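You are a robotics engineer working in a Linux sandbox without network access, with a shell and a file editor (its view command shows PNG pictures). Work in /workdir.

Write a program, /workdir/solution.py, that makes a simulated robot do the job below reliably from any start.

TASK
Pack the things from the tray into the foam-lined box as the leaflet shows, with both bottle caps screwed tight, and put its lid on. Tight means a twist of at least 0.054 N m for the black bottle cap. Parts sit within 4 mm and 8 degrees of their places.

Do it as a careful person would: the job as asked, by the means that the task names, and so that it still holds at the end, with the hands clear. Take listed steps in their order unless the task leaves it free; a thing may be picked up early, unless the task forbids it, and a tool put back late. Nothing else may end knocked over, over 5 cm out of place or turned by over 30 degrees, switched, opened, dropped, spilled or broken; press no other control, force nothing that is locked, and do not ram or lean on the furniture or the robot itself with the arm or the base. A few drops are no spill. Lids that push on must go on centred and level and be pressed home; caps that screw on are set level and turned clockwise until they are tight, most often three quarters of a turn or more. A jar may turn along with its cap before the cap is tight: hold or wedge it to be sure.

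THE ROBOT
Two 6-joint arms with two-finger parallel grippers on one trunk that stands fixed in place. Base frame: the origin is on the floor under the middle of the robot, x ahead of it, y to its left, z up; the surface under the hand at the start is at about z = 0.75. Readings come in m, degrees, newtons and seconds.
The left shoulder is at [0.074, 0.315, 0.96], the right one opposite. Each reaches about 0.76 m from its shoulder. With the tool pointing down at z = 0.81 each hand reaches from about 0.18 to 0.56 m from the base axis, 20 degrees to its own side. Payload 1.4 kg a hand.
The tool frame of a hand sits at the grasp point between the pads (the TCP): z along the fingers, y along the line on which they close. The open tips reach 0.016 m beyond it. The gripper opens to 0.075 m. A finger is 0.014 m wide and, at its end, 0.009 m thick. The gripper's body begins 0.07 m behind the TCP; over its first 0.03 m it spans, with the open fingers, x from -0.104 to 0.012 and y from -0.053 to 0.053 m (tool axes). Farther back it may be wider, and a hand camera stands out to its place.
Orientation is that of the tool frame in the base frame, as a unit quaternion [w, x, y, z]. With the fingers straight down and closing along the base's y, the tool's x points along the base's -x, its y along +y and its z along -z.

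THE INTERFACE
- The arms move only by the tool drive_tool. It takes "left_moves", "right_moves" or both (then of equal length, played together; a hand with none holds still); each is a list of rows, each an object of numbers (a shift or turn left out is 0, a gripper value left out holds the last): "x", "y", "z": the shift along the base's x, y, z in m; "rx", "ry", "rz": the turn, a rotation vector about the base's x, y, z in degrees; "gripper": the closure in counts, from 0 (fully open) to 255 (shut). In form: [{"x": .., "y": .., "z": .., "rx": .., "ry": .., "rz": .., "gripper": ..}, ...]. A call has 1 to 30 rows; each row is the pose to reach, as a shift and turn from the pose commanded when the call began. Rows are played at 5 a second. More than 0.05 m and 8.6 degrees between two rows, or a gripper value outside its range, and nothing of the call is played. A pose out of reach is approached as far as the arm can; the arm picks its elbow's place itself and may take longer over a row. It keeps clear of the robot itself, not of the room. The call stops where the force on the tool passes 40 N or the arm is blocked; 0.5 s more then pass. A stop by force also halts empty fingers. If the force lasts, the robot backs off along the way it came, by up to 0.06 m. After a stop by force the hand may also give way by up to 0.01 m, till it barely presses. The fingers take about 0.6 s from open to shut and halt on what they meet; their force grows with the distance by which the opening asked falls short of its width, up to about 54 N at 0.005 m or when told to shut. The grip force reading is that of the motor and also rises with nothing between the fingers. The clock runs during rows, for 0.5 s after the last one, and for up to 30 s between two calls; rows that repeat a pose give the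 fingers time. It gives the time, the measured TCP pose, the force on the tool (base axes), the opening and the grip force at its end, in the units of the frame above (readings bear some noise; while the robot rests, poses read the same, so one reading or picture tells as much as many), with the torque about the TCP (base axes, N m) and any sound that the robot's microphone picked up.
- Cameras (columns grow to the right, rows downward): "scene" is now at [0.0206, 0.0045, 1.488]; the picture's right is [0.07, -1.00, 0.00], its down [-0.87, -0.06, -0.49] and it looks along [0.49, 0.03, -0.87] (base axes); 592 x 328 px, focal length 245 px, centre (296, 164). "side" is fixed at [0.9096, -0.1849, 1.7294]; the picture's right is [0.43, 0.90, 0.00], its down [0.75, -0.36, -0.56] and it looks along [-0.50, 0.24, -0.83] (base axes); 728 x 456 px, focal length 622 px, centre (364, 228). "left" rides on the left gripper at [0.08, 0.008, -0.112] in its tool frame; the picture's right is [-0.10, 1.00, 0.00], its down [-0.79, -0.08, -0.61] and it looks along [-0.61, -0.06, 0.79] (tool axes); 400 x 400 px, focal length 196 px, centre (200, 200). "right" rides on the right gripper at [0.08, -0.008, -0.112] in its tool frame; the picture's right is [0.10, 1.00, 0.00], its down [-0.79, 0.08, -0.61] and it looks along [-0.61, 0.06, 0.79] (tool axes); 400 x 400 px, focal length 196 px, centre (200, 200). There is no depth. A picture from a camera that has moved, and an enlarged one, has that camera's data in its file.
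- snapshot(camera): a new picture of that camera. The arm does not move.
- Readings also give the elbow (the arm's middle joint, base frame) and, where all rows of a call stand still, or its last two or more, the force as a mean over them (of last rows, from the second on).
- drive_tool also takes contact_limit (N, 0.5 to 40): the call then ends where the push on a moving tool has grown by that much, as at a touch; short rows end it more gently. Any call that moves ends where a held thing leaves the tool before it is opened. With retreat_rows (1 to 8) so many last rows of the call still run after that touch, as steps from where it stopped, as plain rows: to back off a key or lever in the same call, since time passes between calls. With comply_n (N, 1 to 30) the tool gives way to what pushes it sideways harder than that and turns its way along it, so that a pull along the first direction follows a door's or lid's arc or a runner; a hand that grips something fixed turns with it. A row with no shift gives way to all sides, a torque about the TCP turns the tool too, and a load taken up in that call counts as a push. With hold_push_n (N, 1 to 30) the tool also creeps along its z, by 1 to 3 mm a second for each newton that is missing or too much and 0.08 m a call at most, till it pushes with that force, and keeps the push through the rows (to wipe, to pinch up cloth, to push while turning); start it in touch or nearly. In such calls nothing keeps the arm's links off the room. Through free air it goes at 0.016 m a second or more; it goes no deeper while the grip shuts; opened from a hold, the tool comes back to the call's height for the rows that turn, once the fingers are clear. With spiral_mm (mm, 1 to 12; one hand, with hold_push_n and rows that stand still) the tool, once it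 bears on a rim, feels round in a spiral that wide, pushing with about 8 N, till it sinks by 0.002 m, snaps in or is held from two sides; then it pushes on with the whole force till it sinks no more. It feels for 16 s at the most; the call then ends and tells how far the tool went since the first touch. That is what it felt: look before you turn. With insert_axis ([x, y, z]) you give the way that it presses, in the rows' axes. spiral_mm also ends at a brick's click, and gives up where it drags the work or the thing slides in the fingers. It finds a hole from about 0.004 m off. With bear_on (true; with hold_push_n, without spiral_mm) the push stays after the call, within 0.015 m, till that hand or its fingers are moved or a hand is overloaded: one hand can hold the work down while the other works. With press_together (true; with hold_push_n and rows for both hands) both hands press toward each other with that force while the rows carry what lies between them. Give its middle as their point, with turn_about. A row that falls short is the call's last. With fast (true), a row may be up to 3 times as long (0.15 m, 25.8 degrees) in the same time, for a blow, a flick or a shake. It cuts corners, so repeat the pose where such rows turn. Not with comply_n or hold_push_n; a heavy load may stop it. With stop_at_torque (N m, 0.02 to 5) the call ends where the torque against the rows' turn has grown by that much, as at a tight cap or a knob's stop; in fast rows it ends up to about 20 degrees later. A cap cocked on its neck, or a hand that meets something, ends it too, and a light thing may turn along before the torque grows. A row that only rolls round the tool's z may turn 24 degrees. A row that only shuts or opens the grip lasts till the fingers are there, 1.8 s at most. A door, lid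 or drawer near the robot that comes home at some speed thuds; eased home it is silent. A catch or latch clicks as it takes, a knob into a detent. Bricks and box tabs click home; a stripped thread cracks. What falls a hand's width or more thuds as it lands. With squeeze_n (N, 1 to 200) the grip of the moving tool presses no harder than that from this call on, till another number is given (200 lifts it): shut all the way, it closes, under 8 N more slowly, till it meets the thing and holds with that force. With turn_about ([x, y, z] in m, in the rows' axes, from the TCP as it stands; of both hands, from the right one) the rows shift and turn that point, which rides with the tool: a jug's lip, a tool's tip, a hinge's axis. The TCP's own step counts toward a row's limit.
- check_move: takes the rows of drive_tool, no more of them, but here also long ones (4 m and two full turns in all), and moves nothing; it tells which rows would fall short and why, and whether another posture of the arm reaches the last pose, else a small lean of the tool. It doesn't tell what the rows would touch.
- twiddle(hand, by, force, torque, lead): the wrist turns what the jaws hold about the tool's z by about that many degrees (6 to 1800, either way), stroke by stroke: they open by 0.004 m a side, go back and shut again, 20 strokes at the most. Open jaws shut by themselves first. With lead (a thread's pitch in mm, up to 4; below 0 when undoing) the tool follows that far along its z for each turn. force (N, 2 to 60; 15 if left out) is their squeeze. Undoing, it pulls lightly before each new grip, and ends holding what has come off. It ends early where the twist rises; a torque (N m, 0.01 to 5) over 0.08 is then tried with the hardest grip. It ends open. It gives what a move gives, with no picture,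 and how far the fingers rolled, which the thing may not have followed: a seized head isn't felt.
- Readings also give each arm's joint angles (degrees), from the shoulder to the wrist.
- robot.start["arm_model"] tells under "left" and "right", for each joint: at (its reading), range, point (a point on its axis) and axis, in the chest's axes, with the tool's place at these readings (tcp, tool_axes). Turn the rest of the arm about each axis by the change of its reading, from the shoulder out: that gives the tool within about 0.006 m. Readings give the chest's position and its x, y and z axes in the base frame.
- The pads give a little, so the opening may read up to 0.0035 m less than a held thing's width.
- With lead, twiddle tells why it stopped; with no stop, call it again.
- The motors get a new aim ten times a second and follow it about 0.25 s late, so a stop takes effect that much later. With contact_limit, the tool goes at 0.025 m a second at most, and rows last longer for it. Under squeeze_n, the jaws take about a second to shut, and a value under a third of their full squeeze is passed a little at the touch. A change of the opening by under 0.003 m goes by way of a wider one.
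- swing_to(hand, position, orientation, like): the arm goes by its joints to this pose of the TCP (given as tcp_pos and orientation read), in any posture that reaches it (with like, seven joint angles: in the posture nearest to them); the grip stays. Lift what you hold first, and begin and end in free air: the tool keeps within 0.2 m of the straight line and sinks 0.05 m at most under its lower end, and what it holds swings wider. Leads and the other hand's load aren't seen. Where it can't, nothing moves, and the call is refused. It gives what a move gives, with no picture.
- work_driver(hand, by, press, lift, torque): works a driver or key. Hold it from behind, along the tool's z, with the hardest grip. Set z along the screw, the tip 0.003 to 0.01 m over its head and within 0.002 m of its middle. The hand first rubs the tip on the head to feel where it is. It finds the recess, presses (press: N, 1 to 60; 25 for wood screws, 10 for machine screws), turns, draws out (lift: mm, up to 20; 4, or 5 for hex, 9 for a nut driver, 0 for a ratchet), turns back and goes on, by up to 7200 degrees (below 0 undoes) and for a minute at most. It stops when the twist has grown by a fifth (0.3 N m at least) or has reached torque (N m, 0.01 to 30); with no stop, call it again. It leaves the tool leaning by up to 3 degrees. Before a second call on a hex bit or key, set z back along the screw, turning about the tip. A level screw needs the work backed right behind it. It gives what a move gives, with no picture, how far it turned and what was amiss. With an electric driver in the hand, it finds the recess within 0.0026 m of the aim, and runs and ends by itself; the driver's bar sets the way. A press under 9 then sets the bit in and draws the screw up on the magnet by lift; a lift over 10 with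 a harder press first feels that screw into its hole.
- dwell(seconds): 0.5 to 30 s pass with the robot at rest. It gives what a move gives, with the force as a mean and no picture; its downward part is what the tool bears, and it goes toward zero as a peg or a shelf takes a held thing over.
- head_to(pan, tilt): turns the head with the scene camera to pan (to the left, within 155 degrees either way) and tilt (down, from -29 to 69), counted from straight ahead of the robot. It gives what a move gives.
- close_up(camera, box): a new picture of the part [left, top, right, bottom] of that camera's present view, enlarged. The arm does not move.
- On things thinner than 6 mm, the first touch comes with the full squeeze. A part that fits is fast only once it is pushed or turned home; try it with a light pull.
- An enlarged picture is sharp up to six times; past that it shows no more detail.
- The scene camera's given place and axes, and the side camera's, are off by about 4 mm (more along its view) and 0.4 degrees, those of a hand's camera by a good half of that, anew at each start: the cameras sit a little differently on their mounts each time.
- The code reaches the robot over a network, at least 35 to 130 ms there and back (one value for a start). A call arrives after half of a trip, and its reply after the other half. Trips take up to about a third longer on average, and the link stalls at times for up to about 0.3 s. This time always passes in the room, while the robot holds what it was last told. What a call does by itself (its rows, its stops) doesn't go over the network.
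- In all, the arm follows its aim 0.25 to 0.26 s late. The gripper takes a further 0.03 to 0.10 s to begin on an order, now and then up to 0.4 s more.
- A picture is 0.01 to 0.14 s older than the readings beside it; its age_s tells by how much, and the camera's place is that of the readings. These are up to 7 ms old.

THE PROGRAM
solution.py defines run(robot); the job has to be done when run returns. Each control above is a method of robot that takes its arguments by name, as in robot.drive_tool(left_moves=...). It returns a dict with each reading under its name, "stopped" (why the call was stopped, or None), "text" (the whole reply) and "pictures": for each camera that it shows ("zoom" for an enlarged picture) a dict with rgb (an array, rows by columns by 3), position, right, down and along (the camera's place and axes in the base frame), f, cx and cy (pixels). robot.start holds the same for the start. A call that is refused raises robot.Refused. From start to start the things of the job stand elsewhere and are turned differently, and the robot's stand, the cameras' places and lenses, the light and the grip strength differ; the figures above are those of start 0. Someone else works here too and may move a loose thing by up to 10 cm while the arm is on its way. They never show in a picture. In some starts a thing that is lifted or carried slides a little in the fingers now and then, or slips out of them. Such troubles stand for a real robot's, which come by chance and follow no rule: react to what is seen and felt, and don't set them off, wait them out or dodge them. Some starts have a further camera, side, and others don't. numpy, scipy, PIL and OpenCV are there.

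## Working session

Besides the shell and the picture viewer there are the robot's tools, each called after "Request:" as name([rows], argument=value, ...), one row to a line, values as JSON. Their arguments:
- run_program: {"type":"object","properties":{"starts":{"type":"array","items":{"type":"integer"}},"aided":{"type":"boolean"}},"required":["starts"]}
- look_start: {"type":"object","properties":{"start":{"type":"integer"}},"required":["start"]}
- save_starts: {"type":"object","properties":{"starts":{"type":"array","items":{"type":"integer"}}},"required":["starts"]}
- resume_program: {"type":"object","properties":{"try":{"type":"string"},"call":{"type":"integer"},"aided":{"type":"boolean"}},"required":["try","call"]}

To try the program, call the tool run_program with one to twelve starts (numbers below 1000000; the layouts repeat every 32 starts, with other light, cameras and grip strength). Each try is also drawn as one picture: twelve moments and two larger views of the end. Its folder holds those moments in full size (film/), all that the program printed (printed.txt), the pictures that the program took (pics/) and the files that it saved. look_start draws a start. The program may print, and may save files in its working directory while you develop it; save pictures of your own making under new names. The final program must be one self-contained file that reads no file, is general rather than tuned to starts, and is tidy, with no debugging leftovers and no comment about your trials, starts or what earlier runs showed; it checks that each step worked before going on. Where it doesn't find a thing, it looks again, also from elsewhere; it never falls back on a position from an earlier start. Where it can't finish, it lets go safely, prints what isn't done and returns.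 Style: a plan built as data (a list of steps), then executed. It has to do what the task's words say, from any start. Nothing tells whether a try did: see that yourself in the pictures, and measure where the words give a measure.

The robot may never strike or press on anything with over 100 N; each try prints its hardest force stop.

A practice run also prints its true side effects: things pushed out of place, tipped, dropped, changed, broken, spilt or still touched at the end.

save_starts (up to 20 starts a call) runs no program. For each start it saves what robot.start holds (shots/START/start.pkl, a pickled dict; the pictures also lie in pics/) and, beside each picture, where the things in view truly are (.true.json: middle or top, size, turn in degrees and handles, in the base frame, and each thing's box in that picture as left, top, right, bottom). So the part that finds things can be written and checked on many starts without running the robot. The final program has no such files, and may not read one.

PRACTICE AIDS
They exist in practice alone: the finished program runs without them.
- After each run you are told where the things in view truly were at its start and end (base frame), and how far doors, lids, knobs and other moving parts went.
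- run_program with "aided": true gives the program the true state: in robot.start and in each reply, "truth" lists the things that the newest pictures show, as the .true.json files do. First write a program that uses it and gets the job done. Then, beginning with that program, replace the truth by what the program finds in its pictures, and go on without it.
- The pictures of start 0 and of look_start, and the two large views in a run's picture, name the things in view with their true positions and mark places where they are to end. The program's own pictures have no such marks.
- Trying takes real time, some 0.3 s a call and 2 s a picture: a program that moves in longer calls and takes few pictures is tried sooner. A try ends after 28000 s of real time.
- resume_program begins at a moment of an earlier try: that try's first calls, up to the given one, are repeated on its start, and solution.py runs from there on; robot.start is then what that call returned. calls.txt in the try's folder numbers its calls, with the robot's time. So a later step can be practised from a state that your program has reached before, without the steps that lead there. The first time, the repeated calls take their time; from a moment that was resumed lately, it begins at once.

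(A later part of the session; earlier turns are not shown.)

```bash
cd /workdir && L=$(grep -n "saved 6" runs/040_start222/log.txt | cut -d: -f1); sed -n "$L,+110p" runs/040_start222/log.txt | cut -c1-190 | grep -v "around box"
```

```text
[417 848s 182c] saved 6
[417 848s 182c] == pack the soap and the batteries 1
[417 848s 184c] soap soap left final cost 4.5 slant 30 tilt 0 [ 0.     3.    45.196] [1. 0. 0.]
[422 864s 184c]  sight 0.84 108 [-0.3 -0.8 -1.2 | -0.1 -0.1 -0.3]
[425 866s 185c]  sight 0.81 108 [-1.6 -0.7 0.7 | 0.1 0.1 -0.3]
[426 867s 185c]  down [0.0 1.2 -0.2 | -0.1 -0.1 -0.1] [0.2 0.2 0.5]
[427 867s 185c]  last sight 0.88 107 [0.7 0.5 0.2 | 0.2 0.1 -0.0]
[428 869s 185c]  grip 0.0333 0.034 [0.4 -0.4 0.9 | 0.1 -0.0 -0.0] [-1.2  0.4  0.5]
[431 872s 185c]  hold 0.93 0.93 85 [0.2 0.1 -0.2 | 0.2 -0.0 0.2] [0.2 0.1 -0.3 | 0.2 -0.1 0.3] 1
[431 872s 185c]  opening 0.0333
[433 876s 186c]  hold 0.93 0.93 85 [0.2 0.1 -0.3 | 0.2 0.0 0.1] [0.1 -0.2 -0.6 | 0.7 0.0 0.2] 1
[433 876s 186c]  box 0.93 570 [2.4 -1.8 0.4 | -0.3 -0.0 0.3]
[436 880s 186c]  hold 0.89 0.89 86 [0.2 0.3 -0.3 | 0.4 -0.0 -0.0] [0.2 0.3 -0.4 | 0.6 -0.0 -0.0] 1
[436 880s 186c]  box 0.91 221 [-0.8 0.9 -0.2 | -0.0 -0.0 -0.1]
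[438 883s 186c]  at [-0.0 -0.8 3.6 | 0.1 -0.1 0.0]
[439 884s 186c]  in [-0.5 0.2 -8.8 | -0.3 0.3 -0.1] [ 2.3 -2.5 -0.1] probe 9
[443 889s 186c]  box 0.9 105 [-1.7 0.4 -0.3 | 0.1 -0.1 -0.2]
[443 889s 187c]  seated soap 0.94 0.94 89 [0.2 -0.8 -0.0 | -0.5 0.1 0.1] [0.2 -1.0 -0.0 | -0.6 0.1 0.1]
[443 889s 190c] battery left battery left askew cost 10.4 slant 30 tilt -30 [ 0.     4.729 60.603] [ 0.     0.866 -0.5  ]
[447 901s 191c]  sight 0.89 315 [0.3 -0.1 0.5 | -0.1 0.1 -0.4]
[451 904s 191c]  sight 0.87 333 [0.4 0.5 -0.6 | 0.0 -0.2 0.0]
[452 905s 191c]  down [-0.2 3.0 3.2 | -0.4 0.1 -0.1] [ 3.5 -0.1  0.6]
[457 908s 191c]  last sight 0.82 319 [-0.4 0.3 -0.3 | -0.1 -0.2 0.1]
[458 910s 191c]  grip 0.0224 0.036000000000000004 [0.6 -1.7 -2.5 | 0.1 0.2 0.1] [-0.1 -1.1  0.8]
[462 915s 191c] TROUBLE pack the soap and the batteries Lost('the battery has slipped out of the fingers') check_hold:1984<look_at_hold:2008<pick:1977<pack:1889<attempt:2349
[462 915s 191c] == pack the soap and the batteries 2
[471 936s 195c] spot 0.89 1486 [ 0.461 -0.052  0.75 ] -91.55764230101182
[471 936s 195c] follow [-0.2 0.1 0.9 | 0.1 -0.2 0.1]
[478 955s 198c] spot 0.94 828 [ 0.474 -0.361  0.75 ] -90.9792099791098
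[507 1023s 201c] tray 0.77 1279 [-0.5 1.3 -0.6 | -0.0 -0.0 -0.1]
[507 1023s 218c] seek battery True 0.65 [0.667 0.341 0.754] 1.0
[507 1023s 235c] seek battery False 0.99 [0.658 0.341 0.765] 0.1
[514 1067s 236c] confirm battery [(0.88, 229), (0.86, 276), (0.85, 265)] [0.66  0.34  0.764]
[514 1067s 239c] battery left battery left askew cost 11.0 slant 57 tilt 40 [ 2.369  3.761 49.129] [-0.    -0.766  0.643]
[517 1078s 239c]  sight 0.87 208 [-0.6 -0.7 -1.4 | -0.0 -0.0 -1.3]
[524 1083s 239c]  sight 0.88 218 [-0.3 -1.7 0.5 | 0.1 -0.0 -0.1]
[525 1084s 239c]  down [-4.8 6.0 -3.3 | -0.9 -0.4 0.1] [-1.1 -0.4  0.1]
[525 1084s 239c] TROUBLE pack the soap and the batteries Trouble('the fingers did not get round the battery') reach_round:1961<pick:1964<pack:1889<attempt:2349
[525 1084s 239c] == pack the soap and the batteries 2
[536 1109s 243c] spot 0.9 1341 [ 0.461 -0.052  0.75 ] -91.65594018064522
[536 1109s 243c] follow [0.1 0.3 0.1 | -0.0 -0.0 -0.1]
[543 1128s 247c] spot 0.9 760 [ 0.474 -0.362  0.75 ] -91.08842026285103
[572 1197s 249c] tray 0.84 1024 [3.5 -1.0 -0.8 | 0.1 -0.0 -0.1]
[572 1197s 252c] battery left battery left askew cost 14.8 slant 57 tilt 40 [ 2.369  3.761 49.129] [-0.    -0.766  0.643]
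[574 1204s 252c]  sight 0.82 212 [0.1 0.6 0.3 | -0.0 -0.0 0.1]
[579 1207s 252c]  sight 0.92 219 [-0.0 -1.1 -0.4 | -0.3 0.1 0.1]
[580 1208s 252c]  down [-2.6 5.4 -2.1 | -0.6 -0.3 0.2] [ 3.7  0.4 -0.6]
[584 1210s 252c]  last sight 0.91 179 [0.2 0.2 0.2 | 0.1 0.0 -0.4]
[585 1212s 252c]  grip 0.0222 0.048 [-3.9 5.3 0.1 | -1.0 -0.7 0.2] [-1.4  0.5  0.7]
[591 1218s 253c]  hold 0.7 0.91 243 [0.3 -0.0 -0.7 | -0.0 -0.6 0.0] [0.2 -0.1 -7.8 | -0.0 -0.3 0.0] 1
[591 1218s 253c]  opening 0.0222
[591 1218s 254c]  replanned True 5.3996643397656285
[594 1227s 254c]  hold 0.81 0.89 245 [-1.1 -0.7 -0.7 | -0.2 0.7 0.6] [-3.0 0.7 -0.9 | 0.2 2.0 -0.3] 1
[594 1227s 255c]  box 0.87 768 [1.1 -1.3 0.7 | -0.1 0.1 0.2]
[597 1231s 255c]  hold 0.79 0.82 137 [-1.8 -0.7 -0.6 | -0.8 1.9 -0.0] [-3.6 0.4 -0.4 | 0.4 2.5 0.1] 1
[597 1231s 255c]  box 0.88 491 [-0.5 1.1 -0.0 | -0.1 0.1 -0.0]
[600 1236s 255c]  at [0.2 -2.0 4.1 | -0.3 -0.1 0.1]
[601 1237s 255c]  in [-0.8 -0.9 -6.2 | -0.3 0.2 -0.1] [ 3.4 -1.1 -1.9] probe 9
[605 1240s 255c]  box 0.89 798 [-0.7 0.5 -1.2 | 0.3 -0.1 -0.1]
[605 1240s 255c]  seated battery 0.94 0.94 94 [1.0 -0.1 -0.1 | 0.4 -0.7 -0.2] [2.0 -0.2 0.6 | 0.3 -0.3 -0.3]
[605 1240s 273c] awkward battery
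[605 1240s 316c] TROUBLE pack the soap and the batteries Trouble('no way was found to pack the right battery') choose:1854<choose:1857<pack:1885<attempt:2349
[605 1240s 316c] == pack the soap and the batteries 2
[613 1292s 319c] spot 0.89 1280 [ 0.461 -0.052  0.75 ] -91.65394038741258
[613 1292s 319c] follow [0.0 0.1 0.3 | 0.1 0.1 -0.0]
[620 1311s 322c] spot 0.92 823 [ 0.474 -0.36   0.75 ] -91.02164608286812
[648 1380s 324c] tray 0.84 809 [-2.4 0.7 -1.3 | 0.1 0.0 0.3]
[648 1380s 371c] TROUBLE pack the soap and the batteries Trouble('no way was found to pack the right battery') choose:1854<pack:1885<attempt:2349
[648 1380s 371c] == pack the soap and the batteries 2
[656 1431s 373c] spot 0.92 1389 [ 0.461 -0.051  0.75 ] -91.62304693919957
[656 1431s 373c] follow [-0.6 -0.1 0.1 | -0.0 -0.0 0.0]
[663 1449s 375c] spot 0.94 820 [ 0.474 -0.361  0.75 ] -90.88205696645032
[692 1515s 377c] tray 0.85 942 [-0.5 -0.5 -0.1 | 0.1 0.1 -0.5]
[692 1515s 410c] TROUBLE pack the soap and the batteries Trouble('no way was found to pack the right battery') choose:1854<pack:1885<attempt:2349
[692 1515s 410c] == pack the soap and the batteries 2
[700 1565s 412c] spot 0.89 1237 [ 0.461 -0.052  0.75 ] -91.66051162817514
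[700 1565s 412c] follow [0.3 0.3 0.3 | -0.0 -0.0 -0.0]
[707 1582s 414c] spot 0.91 763 [ 0.474 -0.361  0.75 ] -90.91630113565894
[736 1650s 416c] tray 0.84 1036 [0.5 -0.7 1.8 | -0.1 -0.1 0.3]
[736 1650s 448c] TROUBLE pack the soap and the batteries Trouble('no way was found to pack the right battery') choose:1854<pack:1885<attempt:2349
[736 1650s 448c] == pack the soap and the batteries 2
[744 1700s 451c] spot 0.88 1252 [ 0.461 -0.052  0.75 ] -91.64684038955528
[744 1700s 451c] follow [0.5 0.0 0.3 | -0.0 -0.0 0.0]
[751 1719s 454c] spot 0.95 831 [ 0.473 -0.361  0.75 ] -91.09756580370919
[779 1788s 456c] tray 0.82 813 [-0.1 1.4 -1.2 | 0.1 0.0 0.3]
[779 1788s 485c] TROUBLE pack the soap and the batteries Trouble('no way was found to pack the right battery') choose:1854<pack:1885<attempt:2349
[779 1788s 485c] == pack the soap and the batteries 2
[787 1837s 487c] spot 0.91 1383 [ 0.461 -0.051  0.75 ] -91.56365105694235
[787 1837s 487c] follow [-0.8 -0.5 0.4 | -0.0 -0.0 0.1]
[794 1855s 489c] spot 0.95 812 [ 0.474 -0.361  0.75 ] -90.94703806140531
[822 1920s 491c] tray 0.87 1010 [-1.0 -0.5 -0.4 | 0.1 -0.0 -0.4]
[822 1920s 532c] TROUBLE pack the soap and the batteries Trouble('no way was found to pack the right battery') choose:1854<pack:1885<attempt:2349
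[822 1920s 532c] == pack the soap and the batteries 2
[830 1971s 536c] spot 0.89 1254 [ 0.461 -0.052  0.75 ] -91.6109008566318
[830 1971s 536c] follow [0.3 0.5 -0.0 | -0.0 -0.0 -0.0]
[837 1990s 539c] spot 0.9 761 [ 0.474 -0.361  0.75 ] -90.9010191454841
[866 2059s 541c] tray 0.84 1030 [3.3 0.3 -0.7 | 0.1 0.0 -0.1]
[866 2059s 573c] TROUBLE pack the soap and the batteries Trouble('no way was found to pack the right battery') choose:1854<pack:1885<attempt:2349
[866 2059s 573c] == let go 1
[866 2059s 573c] == let go 1
[866 2059s 573c] == let go 1
```

```bash
cd /workdir; ls; wc -l src/*.py; cat solution.py
```

```text
__pycache__
aided.py
build.py
colours.pkl
dev.py
e1.py
e10.py
e11.py
e12.py
e2.py
e20.py
e21.py
e22.py
e3.py
errs.npy
final.py
final_solution.py
fitted.pkl
harness.py
k0.py
kit.py
lib.py
m103.pkl
mont.py
o1.txt
o2.txt
pics
rep.py
rr.py
runs
sets.pkl
sf.py
shots
solution.py
src
src_v1
src_v2
src_v3
src_v4
src_v5
src_v6
src_v7
src_v8
start0
sub.py
t1.py
t10.py
t100.py
t101.py
t102.py
t103.py
t11.py
t12.py
t13.py
t14.py
t15.py
t16.py
t17.py
t18.py
t19.py
t2.py
t20.py
t21.py
t22.py
t23.py
t24.py
t25.py
t26.py
t27.py
t3.py
t30.py
t31.py
t32.py
t33.py
t34.py
t35.py
t4.py
t40.py
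t41.py
t42.py
t43.py
t44.py
t45.py
t46.py
t47.py
t48.py
t5.py
t50.py
t51.py
t52.py
t53.py
t54.py
t55.py
t56.py
t57.py
t58.py
t59.py
t6.py
t60.py
t61.py
t62.py
t63.py
t64.py
t65.py
t66.py
t67.py
t68.py
t69.py
t7.py
t70.py
t71.py
t72.py
t73.py
t74.py
t75.py
t8.py
t80.py
t81.py
t82.py
t83.py
t84.py
t85.py
t86.py
t87.py
t88.py
t89.py
t9.py
t90.py
t91.py
t92.py
t93.py
t94.py
t95.py
t96.py
t97.py
t98.py
t99.py
truth.py
v
v008.pkl
vis0.py
   168 src/10_geo.py
    98 src/20_shape.py
   112 src/30_cat.py
   234 src/40_see.py
    42 src/45_room.py
    86 src/50_arm.py
   240 src/55_move.py
   226 src/60_plan.py
   163 src/62_find.py
   383 src/70_job.py
   414 src/75_work.py
   202 src/80_run.py
    20 src/99_dev.py
  2388 total
import sys; sys.path.insert(0,'/workdir')
from harness import *
def run(robot): full(robot)
```

```bash
cd /workdir; cat src/75_work.py
```

```text
# ---------------------------------------------------------------- carrying parts

SQUEEZE, FIRM_SQUEEZE = 30, 50  # N
HEAVY = ('battery', 'adaptor', 'heater', 'lid')
PROBE = 0.014                   # how far a part is sent into its place, to feel whether it enters
LAG = 0.009                     # by which the soft arm may fall short of that when the part only rubs
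HOPS = 8                        # how often a part is tried, as long as it meets the rim
LID_PRESS = 0.018               # how far the hand is sent past the lid's seat; the soft arm makes that about 9 N


class Packer(Bench):
    errand = None   # the place that the carried part is meant for, and the room that it is to leave free
    source = None   # its pose when it was taken, and that of the tool
    awkward = frozenset()   # the kinds of part that need a finer choice of grasps, and less room

    def seats(self, name):
        """The poses at which a part may be let go in its place, and what each costs."""
        place = PLACES[name]
        if place.kind == 'cap':
            yaws = np.arange(0, 360, 30) * DEG
            return self.box @ shift(place.x, place.y, place.floor) @ turn(Z, yaws), 0 * yaws
        if name == 'lid':
            poses = self.box @ shift(z=place.floor) @ turn(Z, [0, np.pi])
            return poses, 2.0 * (poses[:, :3, X] @ self.lid.pose[:3, X] < 0)
        ways = [(0, 0, 0), (0.007, 0, 0.4)] + [(0.012, 0, 1)] * (place.kind in self.awkward)
        if abs(place.y) > 0.04:
            ways += [(0.011, np.sign(place.y) * tilt * DEG, 0.5 + 0.15 * tilt) for tilt in (4, 8)]
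        poses = [shift(place.x, place.y, place.floor + drop) @ turn(X, tilt) @ turn(Z, yaw)
                 for drop, tilt, _ in ways for yaw in (0, np.pi)]
        return self.box @ np.array(poses), np.repeat([cost for *_, cost in ways], 2)

    def bottle_for(self, cap):
        return self.packed(cap.replace('cap', 'bottle'))

    def rests(self, part, keep_free=()):
        """The free poses on the tray and the lid at which a part may be set down, and what each costs."""
        if part is self.lid:
            return self.lid_place[None], np.zeros(1)
        others = [other.body for other in self.parts if other not in (part, self.lid)]
        others += [(self.box, BOX.solids), (self.lid.pose, LID.solids[1:]), self.leaflet(), *keep_free]
        upright = part.pose[Z, Z] > 0.7
        on_tray = resting_places(part.shape, self.tray @ shift(z=TRAY_FLOOR * MM), (0.157, 0.137), others, upright)
        on_lid = resting_places(part.shape, self.lid.pose @ shift(z=LID_TOP * MM), (0.13, 0.09), others, upright)
        return np.concatenate([on_tray[0], on_lid[0]]), np.r_[on_tray[1], on_lid[1] + 0.8]

    def least_room(self, part):
        return TIGHT_ROOM if part.kind in self.awkward else LEAST_ROOM

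    def plan(self, part, place, keep_free=(), without=()):
        """The next carry of a part toward its place (with none: aside) or, if it is held, the rest of this carry."""
        arms, holder, fine = list(self.arms.values()), self.holder_of(part), part.kind in self.awkward
        grasps, obstacles, least = grasps_for(part.kind, fine), self.obstacles(part, *without), self.least_room(part)
        if holder:
            grasps = Grasps(np.concatenate([grasps.tools, [inverse(holder.held)]]),
                            np.r_[grasps.widths, holder.opening], np.r_[grasps.costs, 3])

        def costs_at(pose):
            return np.concatenate([station_costs(arm, pose, grasps, obstacles, least) for arm in arms])

        def rests():
            poses, prices = self.rests(part, keep_free)
            return poses, prices, rough_costs(arms, part.shape, poses, grasps, least)

        if holder:
            take = np.full((len(arms), len(grasps.costs)), np.inf)
            take[arms.index(holder), -1] = -3
        else:
            take = costs_at(part.pose)
        if place is None:
            ends, leave = [None], np.zeros((1, take.size))
        else:
            ends, prices = self.seats(place)
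            leave = np.array([costs_at(end) + self.view_costs(part, end, grasps) for end in ends]) + prices[:, None]
        leg = first_leg(arms, grasps, take.ravel(), leave, ends, rests, costs_at, bool(place))
        cost, up = leg.cost if leg else np.inf, part.pose[Z, :3]
        if not holder and part is not self.lid and abs(up).max() > 0.95 and take.min() > 0.7:
            askew = askew_grasps(part.kind, fine, tuple(up.round()))
            carries = 2.5 if up[Z] > 0.95 else 5.5
            for arm in arms:
                costs = station_costs(arm, part.pose, askew, obstacles, least) + askew.costs
                costs += carries * CARRY_COST + leave.min()
                if costs.min(initial=np.inf) < cost:
                    cost, best = costs.min(), costs.argmin()
                    leg = Leg(arm, askew.tools[best], askew.widths[best], None, False, cost)
        return leg

    def view_costs(self, part, end, grasps):
        """What it costs, for each arm and grasp, that the camera would see a place at a flat angle or behind a wall."""
        mouth = inverse(self.box) @ shift(z=0.02) @ end
        eyes = np.concatenate([(mouth @ grasps.tools @ arm.model.mount)[:, :3, 3] for arm in self.arms.values()])
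        blind = hidden(eyes, mouth[:3, 3], box_shape().solids[:4], 0)
        return 0.8 * blind + (1 if part.kind == 'cap' else 0.3) * flatness(eyes - mouth[:3, 3]) ** 2

    def choose(self, place):
        """The next carry for a place: its part, its errand and its leg."""
        kind = PLACES[place].kind
        options = [(part, (place, ()), leg) for part in self.loose(kind) if (leg := self.plan(part, place))]
        options = options or [option for part in self.loose(kind) if (option := self.clear_way(part, place))]
        if options:
            return min(options, key=lambda option: option[2].cost)
        if kind in self.awkward:
            raise Trouble(f'no way was found to pack the {place}')
        self.awkward |= {kind}
        LOG('awkward', kind)
        return self.choose(place)

    def clear_way(self, part, place):
        """A carry that takes away one of the loose parts that keep the hand from this one."""
        near = sorted(set(self.loose()) - {part, self.lid}, key=lambda other: gap(other.pose, part.pose)[0])
        for without in [*([other] for other in near[:6]), *itertools.combinations(near[:5], 2), near]:
            leg = self.plan(part, place, (), without)
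            if leg is None:
                continue
            hand = [(leg.arm.above(part.pose @ leg.grasp, height), open_hand(leg.width)) for height in (0, 0.03)]
            for other in without:
                if clearance(other.shape.solids, other.pose, hand)[0] < 0.006:
                    aside = self.plan(other, None, hand)
                    if aside:
                        return other, (None, hand), aside
        return None

    def pack(self, *places):
        """Puts parts into these places, one after the other."""
        for _ in range(10 * len(places)):
            waiting = [place for place in places if not self.packed(place)]
            if not waiting:
                return
            arm, leg = self.holder(), None
            if not arm:
                for part in self.loose(PLACES[waiting[0]].kind):
                    if part.kind in PRINTED and part.unread:
                        self.read_print(part)
                part, self.errand, leg = self.choose(waiting[0])
                arm = leg.arm
                t = part.pose @ leg.grasp  # dev
                LOG(part.kind, self.errand[0], arm.side, 'final' if leg.final else 'askew' if leg.end is None else 'rest', 'cost %.1f slant %.0f tilt %.0f' % (leg.cost, np.arccos(np.clip(-t[2, 2], -1, 1)) / DEG, np.arcsin(t[2, 1]) / DEG), leg.grasp[:3, 3] / MM, leg.grasp[:3, 1])
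                self.pick(arm, part, leg)
            self.deliver(arm, leg)
        raise Trouble(f'the {waiting[0]} does not get to its place')

    def deliver(self, arm, leg):
        """Takes the part in a hand to its place or to a resting place."""
        part, arrived = arm.part, False
        for _ in range(5):
            if leg is None or not self.still_fits(arm, leg):
                leg, arrived = self.plan(part, *self.errand) or self.way_back(arm), False
                LOG(' replanned', leg.final, leg.cost)
            if arrived:
                break
            self.hover(arm, leg.end @ inverse(arm.held))
            part.pose, before = arm.tool @ arm.held, self.box
            view = arm.look(np.vstack([part.corners, leg.end[:3, 3]]), 0.07)
            self.check_hold(arm, view)
            if leg.final:
                self.check_box([view], leg.end, spread(0.5, (4, 4, 2)))
                leg.end = self.box @ inverse(before) @ leg.end
            else:
                self.check_around(arm)
            arrived = True
        else:
            raise Trouble(f'the {part.kind} keeps moving in the fingers')
        if leg.final:
            self.insert(arm, self.errand[0], inverse(self.box) @ leg.end)
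        else:
            self.set_down(arm, leg.end)

    def can_leave(self, arm, pose):
        """Whether a hand can leave its part at a pose, as the part now sits in the fingers."""
        hold = Grasps(inverse(arm.held)[None], np.array([arm.opening]), np.zeros(1))
        return station_costs(arm, pose, hold, self.obstacles(), self.least_room(arm.part) - 1.4 * MM)[0] < np.inf

    def still_fits(self, arm, leg):
        return leg.end is not None and (leg.cost == np.inf or self.can_leave(arm, leg.end))

    def way_back(self, arm):
        """A leg that takes the part in a hand to where it was taken, or else to any resting place.

        If the hand can set it square on none of these, it goes back as it hangs.
        """
        part, (source, tool) = arm.part, self.source
        poses, prices = self.rests(part)
        ends = poses[np.argsort(reach_costs(arm, poses @ inverse(arm.held)) + prices)[:150]]
        outside = clearance(part.shape.solids, source, [(self.box, BOX.solids)])[0] > 0
        for end in [source, *ends] if outside else ends:
            if arm.shyness(end @ inverse(arm.held)) < 1 and self.can_leave(arm, end):
                return Leg(arm, inverse(arm.held), arm.opening, end, False, 0)
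        sunk = np.ptp(apply(np.array([source, tool @ arm.held]), part.shape.corners)[..., Z].min(1))
        return Leg(arm, inverse(arm.held), arm.opening, shift(z=sunk) @ tool @ arm.held, False, np.inf)

    def hover(self, arm, tool, opening=None):
        with arm.trying(tool):
            self.call(arm).travel(arm.above(tool, LIFT), self.surroundings(), opening)
            if not arm.settle(arm.above(tool, LIFT), 0.004):
                raise Trouble(f'the {arm.side} hand does not get where it is sent')

    def reach_round(self, arm, part, grasp, width):
        """Brings the open fingers round a part, looking at it on the way down."""
        self.hover(arm, part.pose @ grasp, width + 2 * FINGER_GAP)
        self.sight(arm, part, (0.3, 0.3, 3), (4, 4, 1), 0.02)
        self.check_around(arm)
        arm.column(part.pose @ grasp, 0.03)
        arm.settle(arm.above(part.pose @ grasp, 0.03), 0.002)
        self.sight(arm, part, (0.3, 0.3, 1), (1, 1, 0.7))
        tool = part.pose @ grasp
        arm.column(tool, 0, 0.01, gain=0)
        LOG(' down', D(tool, arm.tool), arm.force)
        if arm.tool[Z, 3] > tool[Z, 3] + 0.007 or not arm.settle(tool, 0.0015):
            arm.mishaps.append(tool)
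            raise Trouble(f'the fingers did not get round the {part.kind}')

    def pick(self, arm, part, leg):
        self.reach_round(arm, part, leg.grasp, leg.width)
        found = self.locate(part, [arm.look(part.corners)], 0.3, 0.5)
        LOG(' last sight', round(found.support, 2), found.count, D(part.pose, found.pose))
        part.pose, tool = found.pose if found.support > 0.4 else part.pose, arm.tool
        arm.grip(0, FIRM_SQUEEZE if part.kind in HEAVY else SQUEEZE)
        LOG(' grip', arm.opening, leg.width, D(tool, arm.tool), arm.force)
        if arm.empty:
            arm.mishaps.append(tool)
            raise Lost(f'the fingers missed the {part.kind}')
        shares = (1, 0.7, 0.4, 0) if leg.end is None else (1,)
        arm.taken = [squared(inverse(arm.tool) @ part.pose, part.kind, share) for share in shares]
        arm.part, arm.held, self.source = part, arm.taken[0], (part.pose, arm.tool)
        arm.rise()
        self.look_at_hold(arm)
        LOG(' opening', arm.opening)

    def check_hold(self, arm, view):
        """Brings up to date how a part sits in the fingers. The more it has moved, the clearer that has to show."""
        part, pads, screens = arm.part, shift(*PADS), self.screens()
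        if arm.empty:
            raise Lost(f'the {part.kind} has slipped out of the fingers')

        def best(holds, turns, shifts):
            sigma = spread(turns, shifts)
            fits = [fit(part.shape, arm.tool @ held, [view], lever(inverse(held) @ pads) @ sigma, screens)
                    for held in holds]
            return max(fits, key=lambda one: one.merit)

        if len(arm.taken) > 1:
            arm.taken = [inverse(arm.tool) @ best(arm.taken, 3, 2).pose]
        found, down = best(arm.taken, 0.8, 0.7), unit(arm.tool[Z, :3] * [-1, 0, -1])
        swung = [pads @ turn(Y, angle * DEG) @ inverse(pads) @ shift(*down * way) @ arm.taken[0]
                 for way in (0, 0.012, 0.024) for angle in range(-60, 61, 20)]
        searches = [(arm.taken, 1, 0.18)] if part.kind == 'cap' else [(arm.taken, 1, 0.08), (swung, 0.7, 0.12)]
        for holds, below, gain in searches:
            if found.support < below:
                moved = best(holds, (1, 6.5, 1), (4.5, 0.7, 4.5))
                LOG(' hold', round(found.support, 2), round(moved.support, 2), found.count, D(arm.taken[0], inverse(arm.tool) @ found.pose), D(arm.taken[0], inverse(arm.tool) @ moved.pose), len(holds))
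                if moved.merit > found.merit + gain:
                    found, arm.taken = moved, [inverse(arm.tool) @ moved.pose] + arm.taken * (holds is swung)
        SHOW(view, part.shape, found.pose)
        part.pose, arm.held = found.pose, inverse(arm.tool) @ found.pose

    def look_at_hold(self, arm):
        self.check_hold(arm, arm.look(apply(arm.tool @ arm.held, arm.part.shape.corners), 0.03))

    def centred(self, pose, name):
        """A pose at a place, in the box's frame; for a cap, moved over the neck of its bottle."""
        if PLACES[name].kind != 'cap':
            return pose
        bottle = self.bottle_for(name)
        neck = inverse(self.box) @ bottle.pose @ shift(z=bottle.shape.high[Z])
        return shift(*(neck - pose)[:2, 3]) @ pose

    def line_up(self, arm, mouth, hop):
        """The tool pose that puts the part in a hand at the mouth of its place; from the third hop on, a little aside.

        The hand is brought close above it, so that one picture shows both the part and the place.
        """
        if not arm.ease(self.box @ mouth @ inverse(arm.held), 0.028, 0.018):
            raise Trouble(f'something is in the way of the {arm.part.kind}')
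        view, before = self.look_at_mouth(arm, mouth), arm.held
        self.check_hold(arm, view)
        if np.greater(gap(before, arm.held), (0.014, 9 * DEG)).any():
            raise Trouble(f'the {arm.part.kind} has moved in the fingers')
        self.check_box([view], self.box @ mouth, spread(0.3, 1.5))
        sight = (inverse(self.box) @ view.pose - mouth)[:3, 3]
        along, across = 0.6 * MM * np.sqrt(max(hop - 1, 0)) * np.array([np.cos(2.4 * hop), np.sin(2.4 * hop)])
        toward, stretch = turn(Z, np.arctan2(sight[Y], sight[X])), np.clip(1.5 * flatness(sight), 1, 3)
        return self.box @ shift(*apply(toward, (along * stretch, across, 0))[0]) @ mouth @ inverse(arm.held)

    def enter(self, arm, name, mouth, probe):
        """Gets the part in a hand some way past the mouth of its place; gives the tool's pose at that mouth."""
        bottle, level = self.bottle_for(name) if arm.part.kind == 'cap' else None, None
        for hop in range(HOPS):
            if bottle:
                self.check_box([arm.look(bottle.corners, 0.07)], bottle.pose, spread(0.3, 1.5))
                self.sight(arm, bottle, (0.5, 0.5, 2), (1, 1, 0.4), 0.02)
                mouth = self.centred(mouth, name)
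            tool = self.line_up(arm, mouth, hop)
            level = level or tool[Z, 3]
            tool[Z, 3] = np.clip(tool[Z, 3], level, level + 2.5 * MM)
            arm.ease(tool, 0.012, 0.008, 0.004)
            LOG(' at', D(self.box @ mouth, arm.tool @ arm.held))
            if self.sinks(arm, tool, probe):
                return tool
            self.check_on_rim(arm, mouth)
            arm.column(tool, 0.013, gain=0)
            if bottle and self.comes_along(arm, bottle):
                arm.column(tool, -probe, 0.005, gain=0)
                return tool
            arm.column(tool, LIFT if bottle else 0.04)
        raise Trouble(f'the {arm.part.kind} does not go into its place')

    def sinks(self, arm, tool, probe):
        """Whether the part in a hand goes in when it is sent past the mouth; if it only rubs, a second push tells."""
        arm.column(tool, -probe, 0.005, gain=0)
        depth = tool[Z, 3] - arm.tool[Z, 3]
        LOG(' in', D(tool @ arm.held, arm.tool @ arm.held), arm.force, 'probe', round(probe / MM))
        if probe - LAG < depth < 0.6 * probe:
            arm.column(tool, -probe - 0.005, gain=0)
            LOG(' push', D(tool @ arm.held, arm.tool @ arm.held), arm.force)
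            return tool[Z, 3] - arm.tool[Z, 3] > max(depth + 2 * MM, 0.6 * probe)
        return depth >= 0.6 * probe

    def comes_along(self, arm, bottle):
        """Whether the cap that a hand has raised a little is on the thread after all, and has lifted its bottle."""
        views, sigma = [arm.look(bottle.corners, 0.02)], bottle.doubt(1.5, (1.5, 1.5, 2.5))
        stays, *lifted = (fit(bottle.shape, shift(z=height) @ bottle.pose, views, sigma, self.blockers(bottle))
                          for height in (0, 0.013, 0.018))
        LOG(' lifts', [(round(float(found.support), 2), found.count, D(bottle.pose, found.pose)) for found in (stays, *lifted)])
        return max(found.support for found in lifted) > stays.support + 0.07

    def insert(self, arm, name, seat):
        """Lowers the part in a hand into its place, to a pose in the box's frame, and lets it go."""
        part, place = arm.part, PLACES[name]
        depth = place.mouth - seat[Z, 3]
        with arm.trying(self.box @ seat @ inverse(arm.held)):
            tool = self.enter(arm, name, shift(z=depth) @ seat, min(depth, PROBE))
        if part is self.lid:
            arm.column(tool, -depth - LID_PRESS, 0.004, gain=0)
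            LOG(' pressed', D(self.box @ seat, arm.tool @ arm.held), arm.force, TEXT(arm.text))
        if depth > PROBE:
            arm.column(tool, -depth, 0.004, gain=0)
            LOG(' down to', D(self.box @ seat, arm.tool @ arm.held), arm.force)
        part.pose = arm.tool @ arm.held
        self.release(arm)
        view = arm.look(part.corners, 0.03)
        self.check_box([view], part.pose, spread(0.4, (2.5, 2.5, 1.5)))
        self.check_seat(arm, part, name, self.centred(standing(*seat[:2, 3], place.floor, yaw_of(seat)), name), [view])

    def look_at_mouth(self, arm, mouth):
        part = arm.part
        part.pose = arm.tool @ arm.held
        return arm.look(np.vstack([part.corners, apply(self.box @ mouth, part.shape.corners[::2])]), 0.03)

    def check_on_rim(self, arm, mouth):
        """Measures how a part sits in the fingers while it rests on the rim of its place.

        That it touches the rim tells its distance from the camera, which a picture alone shows poorly.
        """
        part, view = arm.part, self.look_at_mouth(arm, mouth)
        if arm.empty:
            raise Lost(f'the {part.kind} has slipped out of the fingers')
        box = self.fit_box([view], self.box @ mouth, spread(0.5, (2, 2, 3)))
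        resting = shift(z=(box @ mouth - part.pose)[Z, 3]) @ part.pose
        found = fit(part.shape, resting, [view], spread(25 * np.linalg.norm(part.shape.size), (2.5, 2.5, 0.5)),
                    self.screens())
        SHOW(view, part.shape, found.pose)
        LOG(' rests', round(found.support, 2), found.count, D(box @ mouth, found.pose), D(resting, found.pose), D(part.pose, found.pose))
        arm.held = inverse(arm.tool) @ found.pose
        arm.taken = [arm.held]

    def seat_fit(self, part, place, home, views):
        """How a part shows in its place: at home or, if the views clearly say so, caught on the way there."""
        depth, blockers = place.mouth - place.floor, self.blockers(part)
        tilts = np.minimum(0.6 * depth / part.shape.size[[Y, X]] / DEG, (4, 8))
        seated = fit(part.shape, home, views, spread(1.5, (1, 1, 2)), blockers)
        sigma = spread((*tilts, 2), (2.5, 2, 0.2 * depth / MM))
        stuck = max((fit(part.shape, shift(z=share * depth) @ home, views, sigma, blockers) for share in (0.4, 0.9)),
                    key=lambda one: one.support)
        found = stuck if stuck.support > seated.support + 0.07 else seated
        LOG(' seated', part.kind, round(seated.support, 2), round(stuck.support, 2), seated.count, D(home, seated.pose), D(home, stuck.pose))
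        SHOW(views[0], part.shape, found.pose)
        high = (apply(found.pose, part.shape.corners) - apply(home, part.shape.corners))[:, Z].max()
        return found, found.support > 0.45 and high < (0.003 if part is self.lid else 0.005)

    def check_seat(self, arm, part, name, home, views):
        """Counts a part as packed if it has settled at a pose in the box's frame; in doubt it looks from all sides."""
        place, home = PLACES[name], self.box @ home
        found, sits = self.seat_fit(part, place, home, views)
        if not sits:
            part.pose, part.place = shift(z=(place.mouth - place.floor) / 2) @ home, None
            views = self.study(arm, part)
            for view in views:
                view.pose = self.box @ inverse(self.fit_box([view], home, spread(0.4, 2))) @ view.pose
            found, sits = self.seat_fit(part, place, home, views)
        if not sits:
            part.pose = found.pose
            if found.support < 0.45:
                self.forget(part)
            raise Trouble(f'the {part.kind} is not in its place')
        part.pose, part.place = home, name

    def release(self, arm):
        arm.grip(arm.opening + 2 * FINGER_GAP + 1 * MM)
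        arm.part = None
        arm.rise()

    def set_down(self, arm, pose):
        """Lets the part in a hand go where it comes to rest, at a pose or a little above it."""
        part, tool = arm.part, pose @ inverse(arm.held)
        if arm.ease(tool, 0.028, 0.016, 0.008):
            arm.column(tool, -0.005, 0.004, gain=0)
        LOG(' set down', D(pose, arm.tool @ arm.held), arm.force)
        if arm.tool[Z, 3] > tool[Z, 3] + 0.04:
            arm.mishaps.append(tool)
            raise Trouble(f'something is in the way of the {part.kind}')
        part.pose = pose
        self.release(arm)
        self.sight(arm, part, (0.3, 0.3, 3), (3, 3, 1), 0.02)
```

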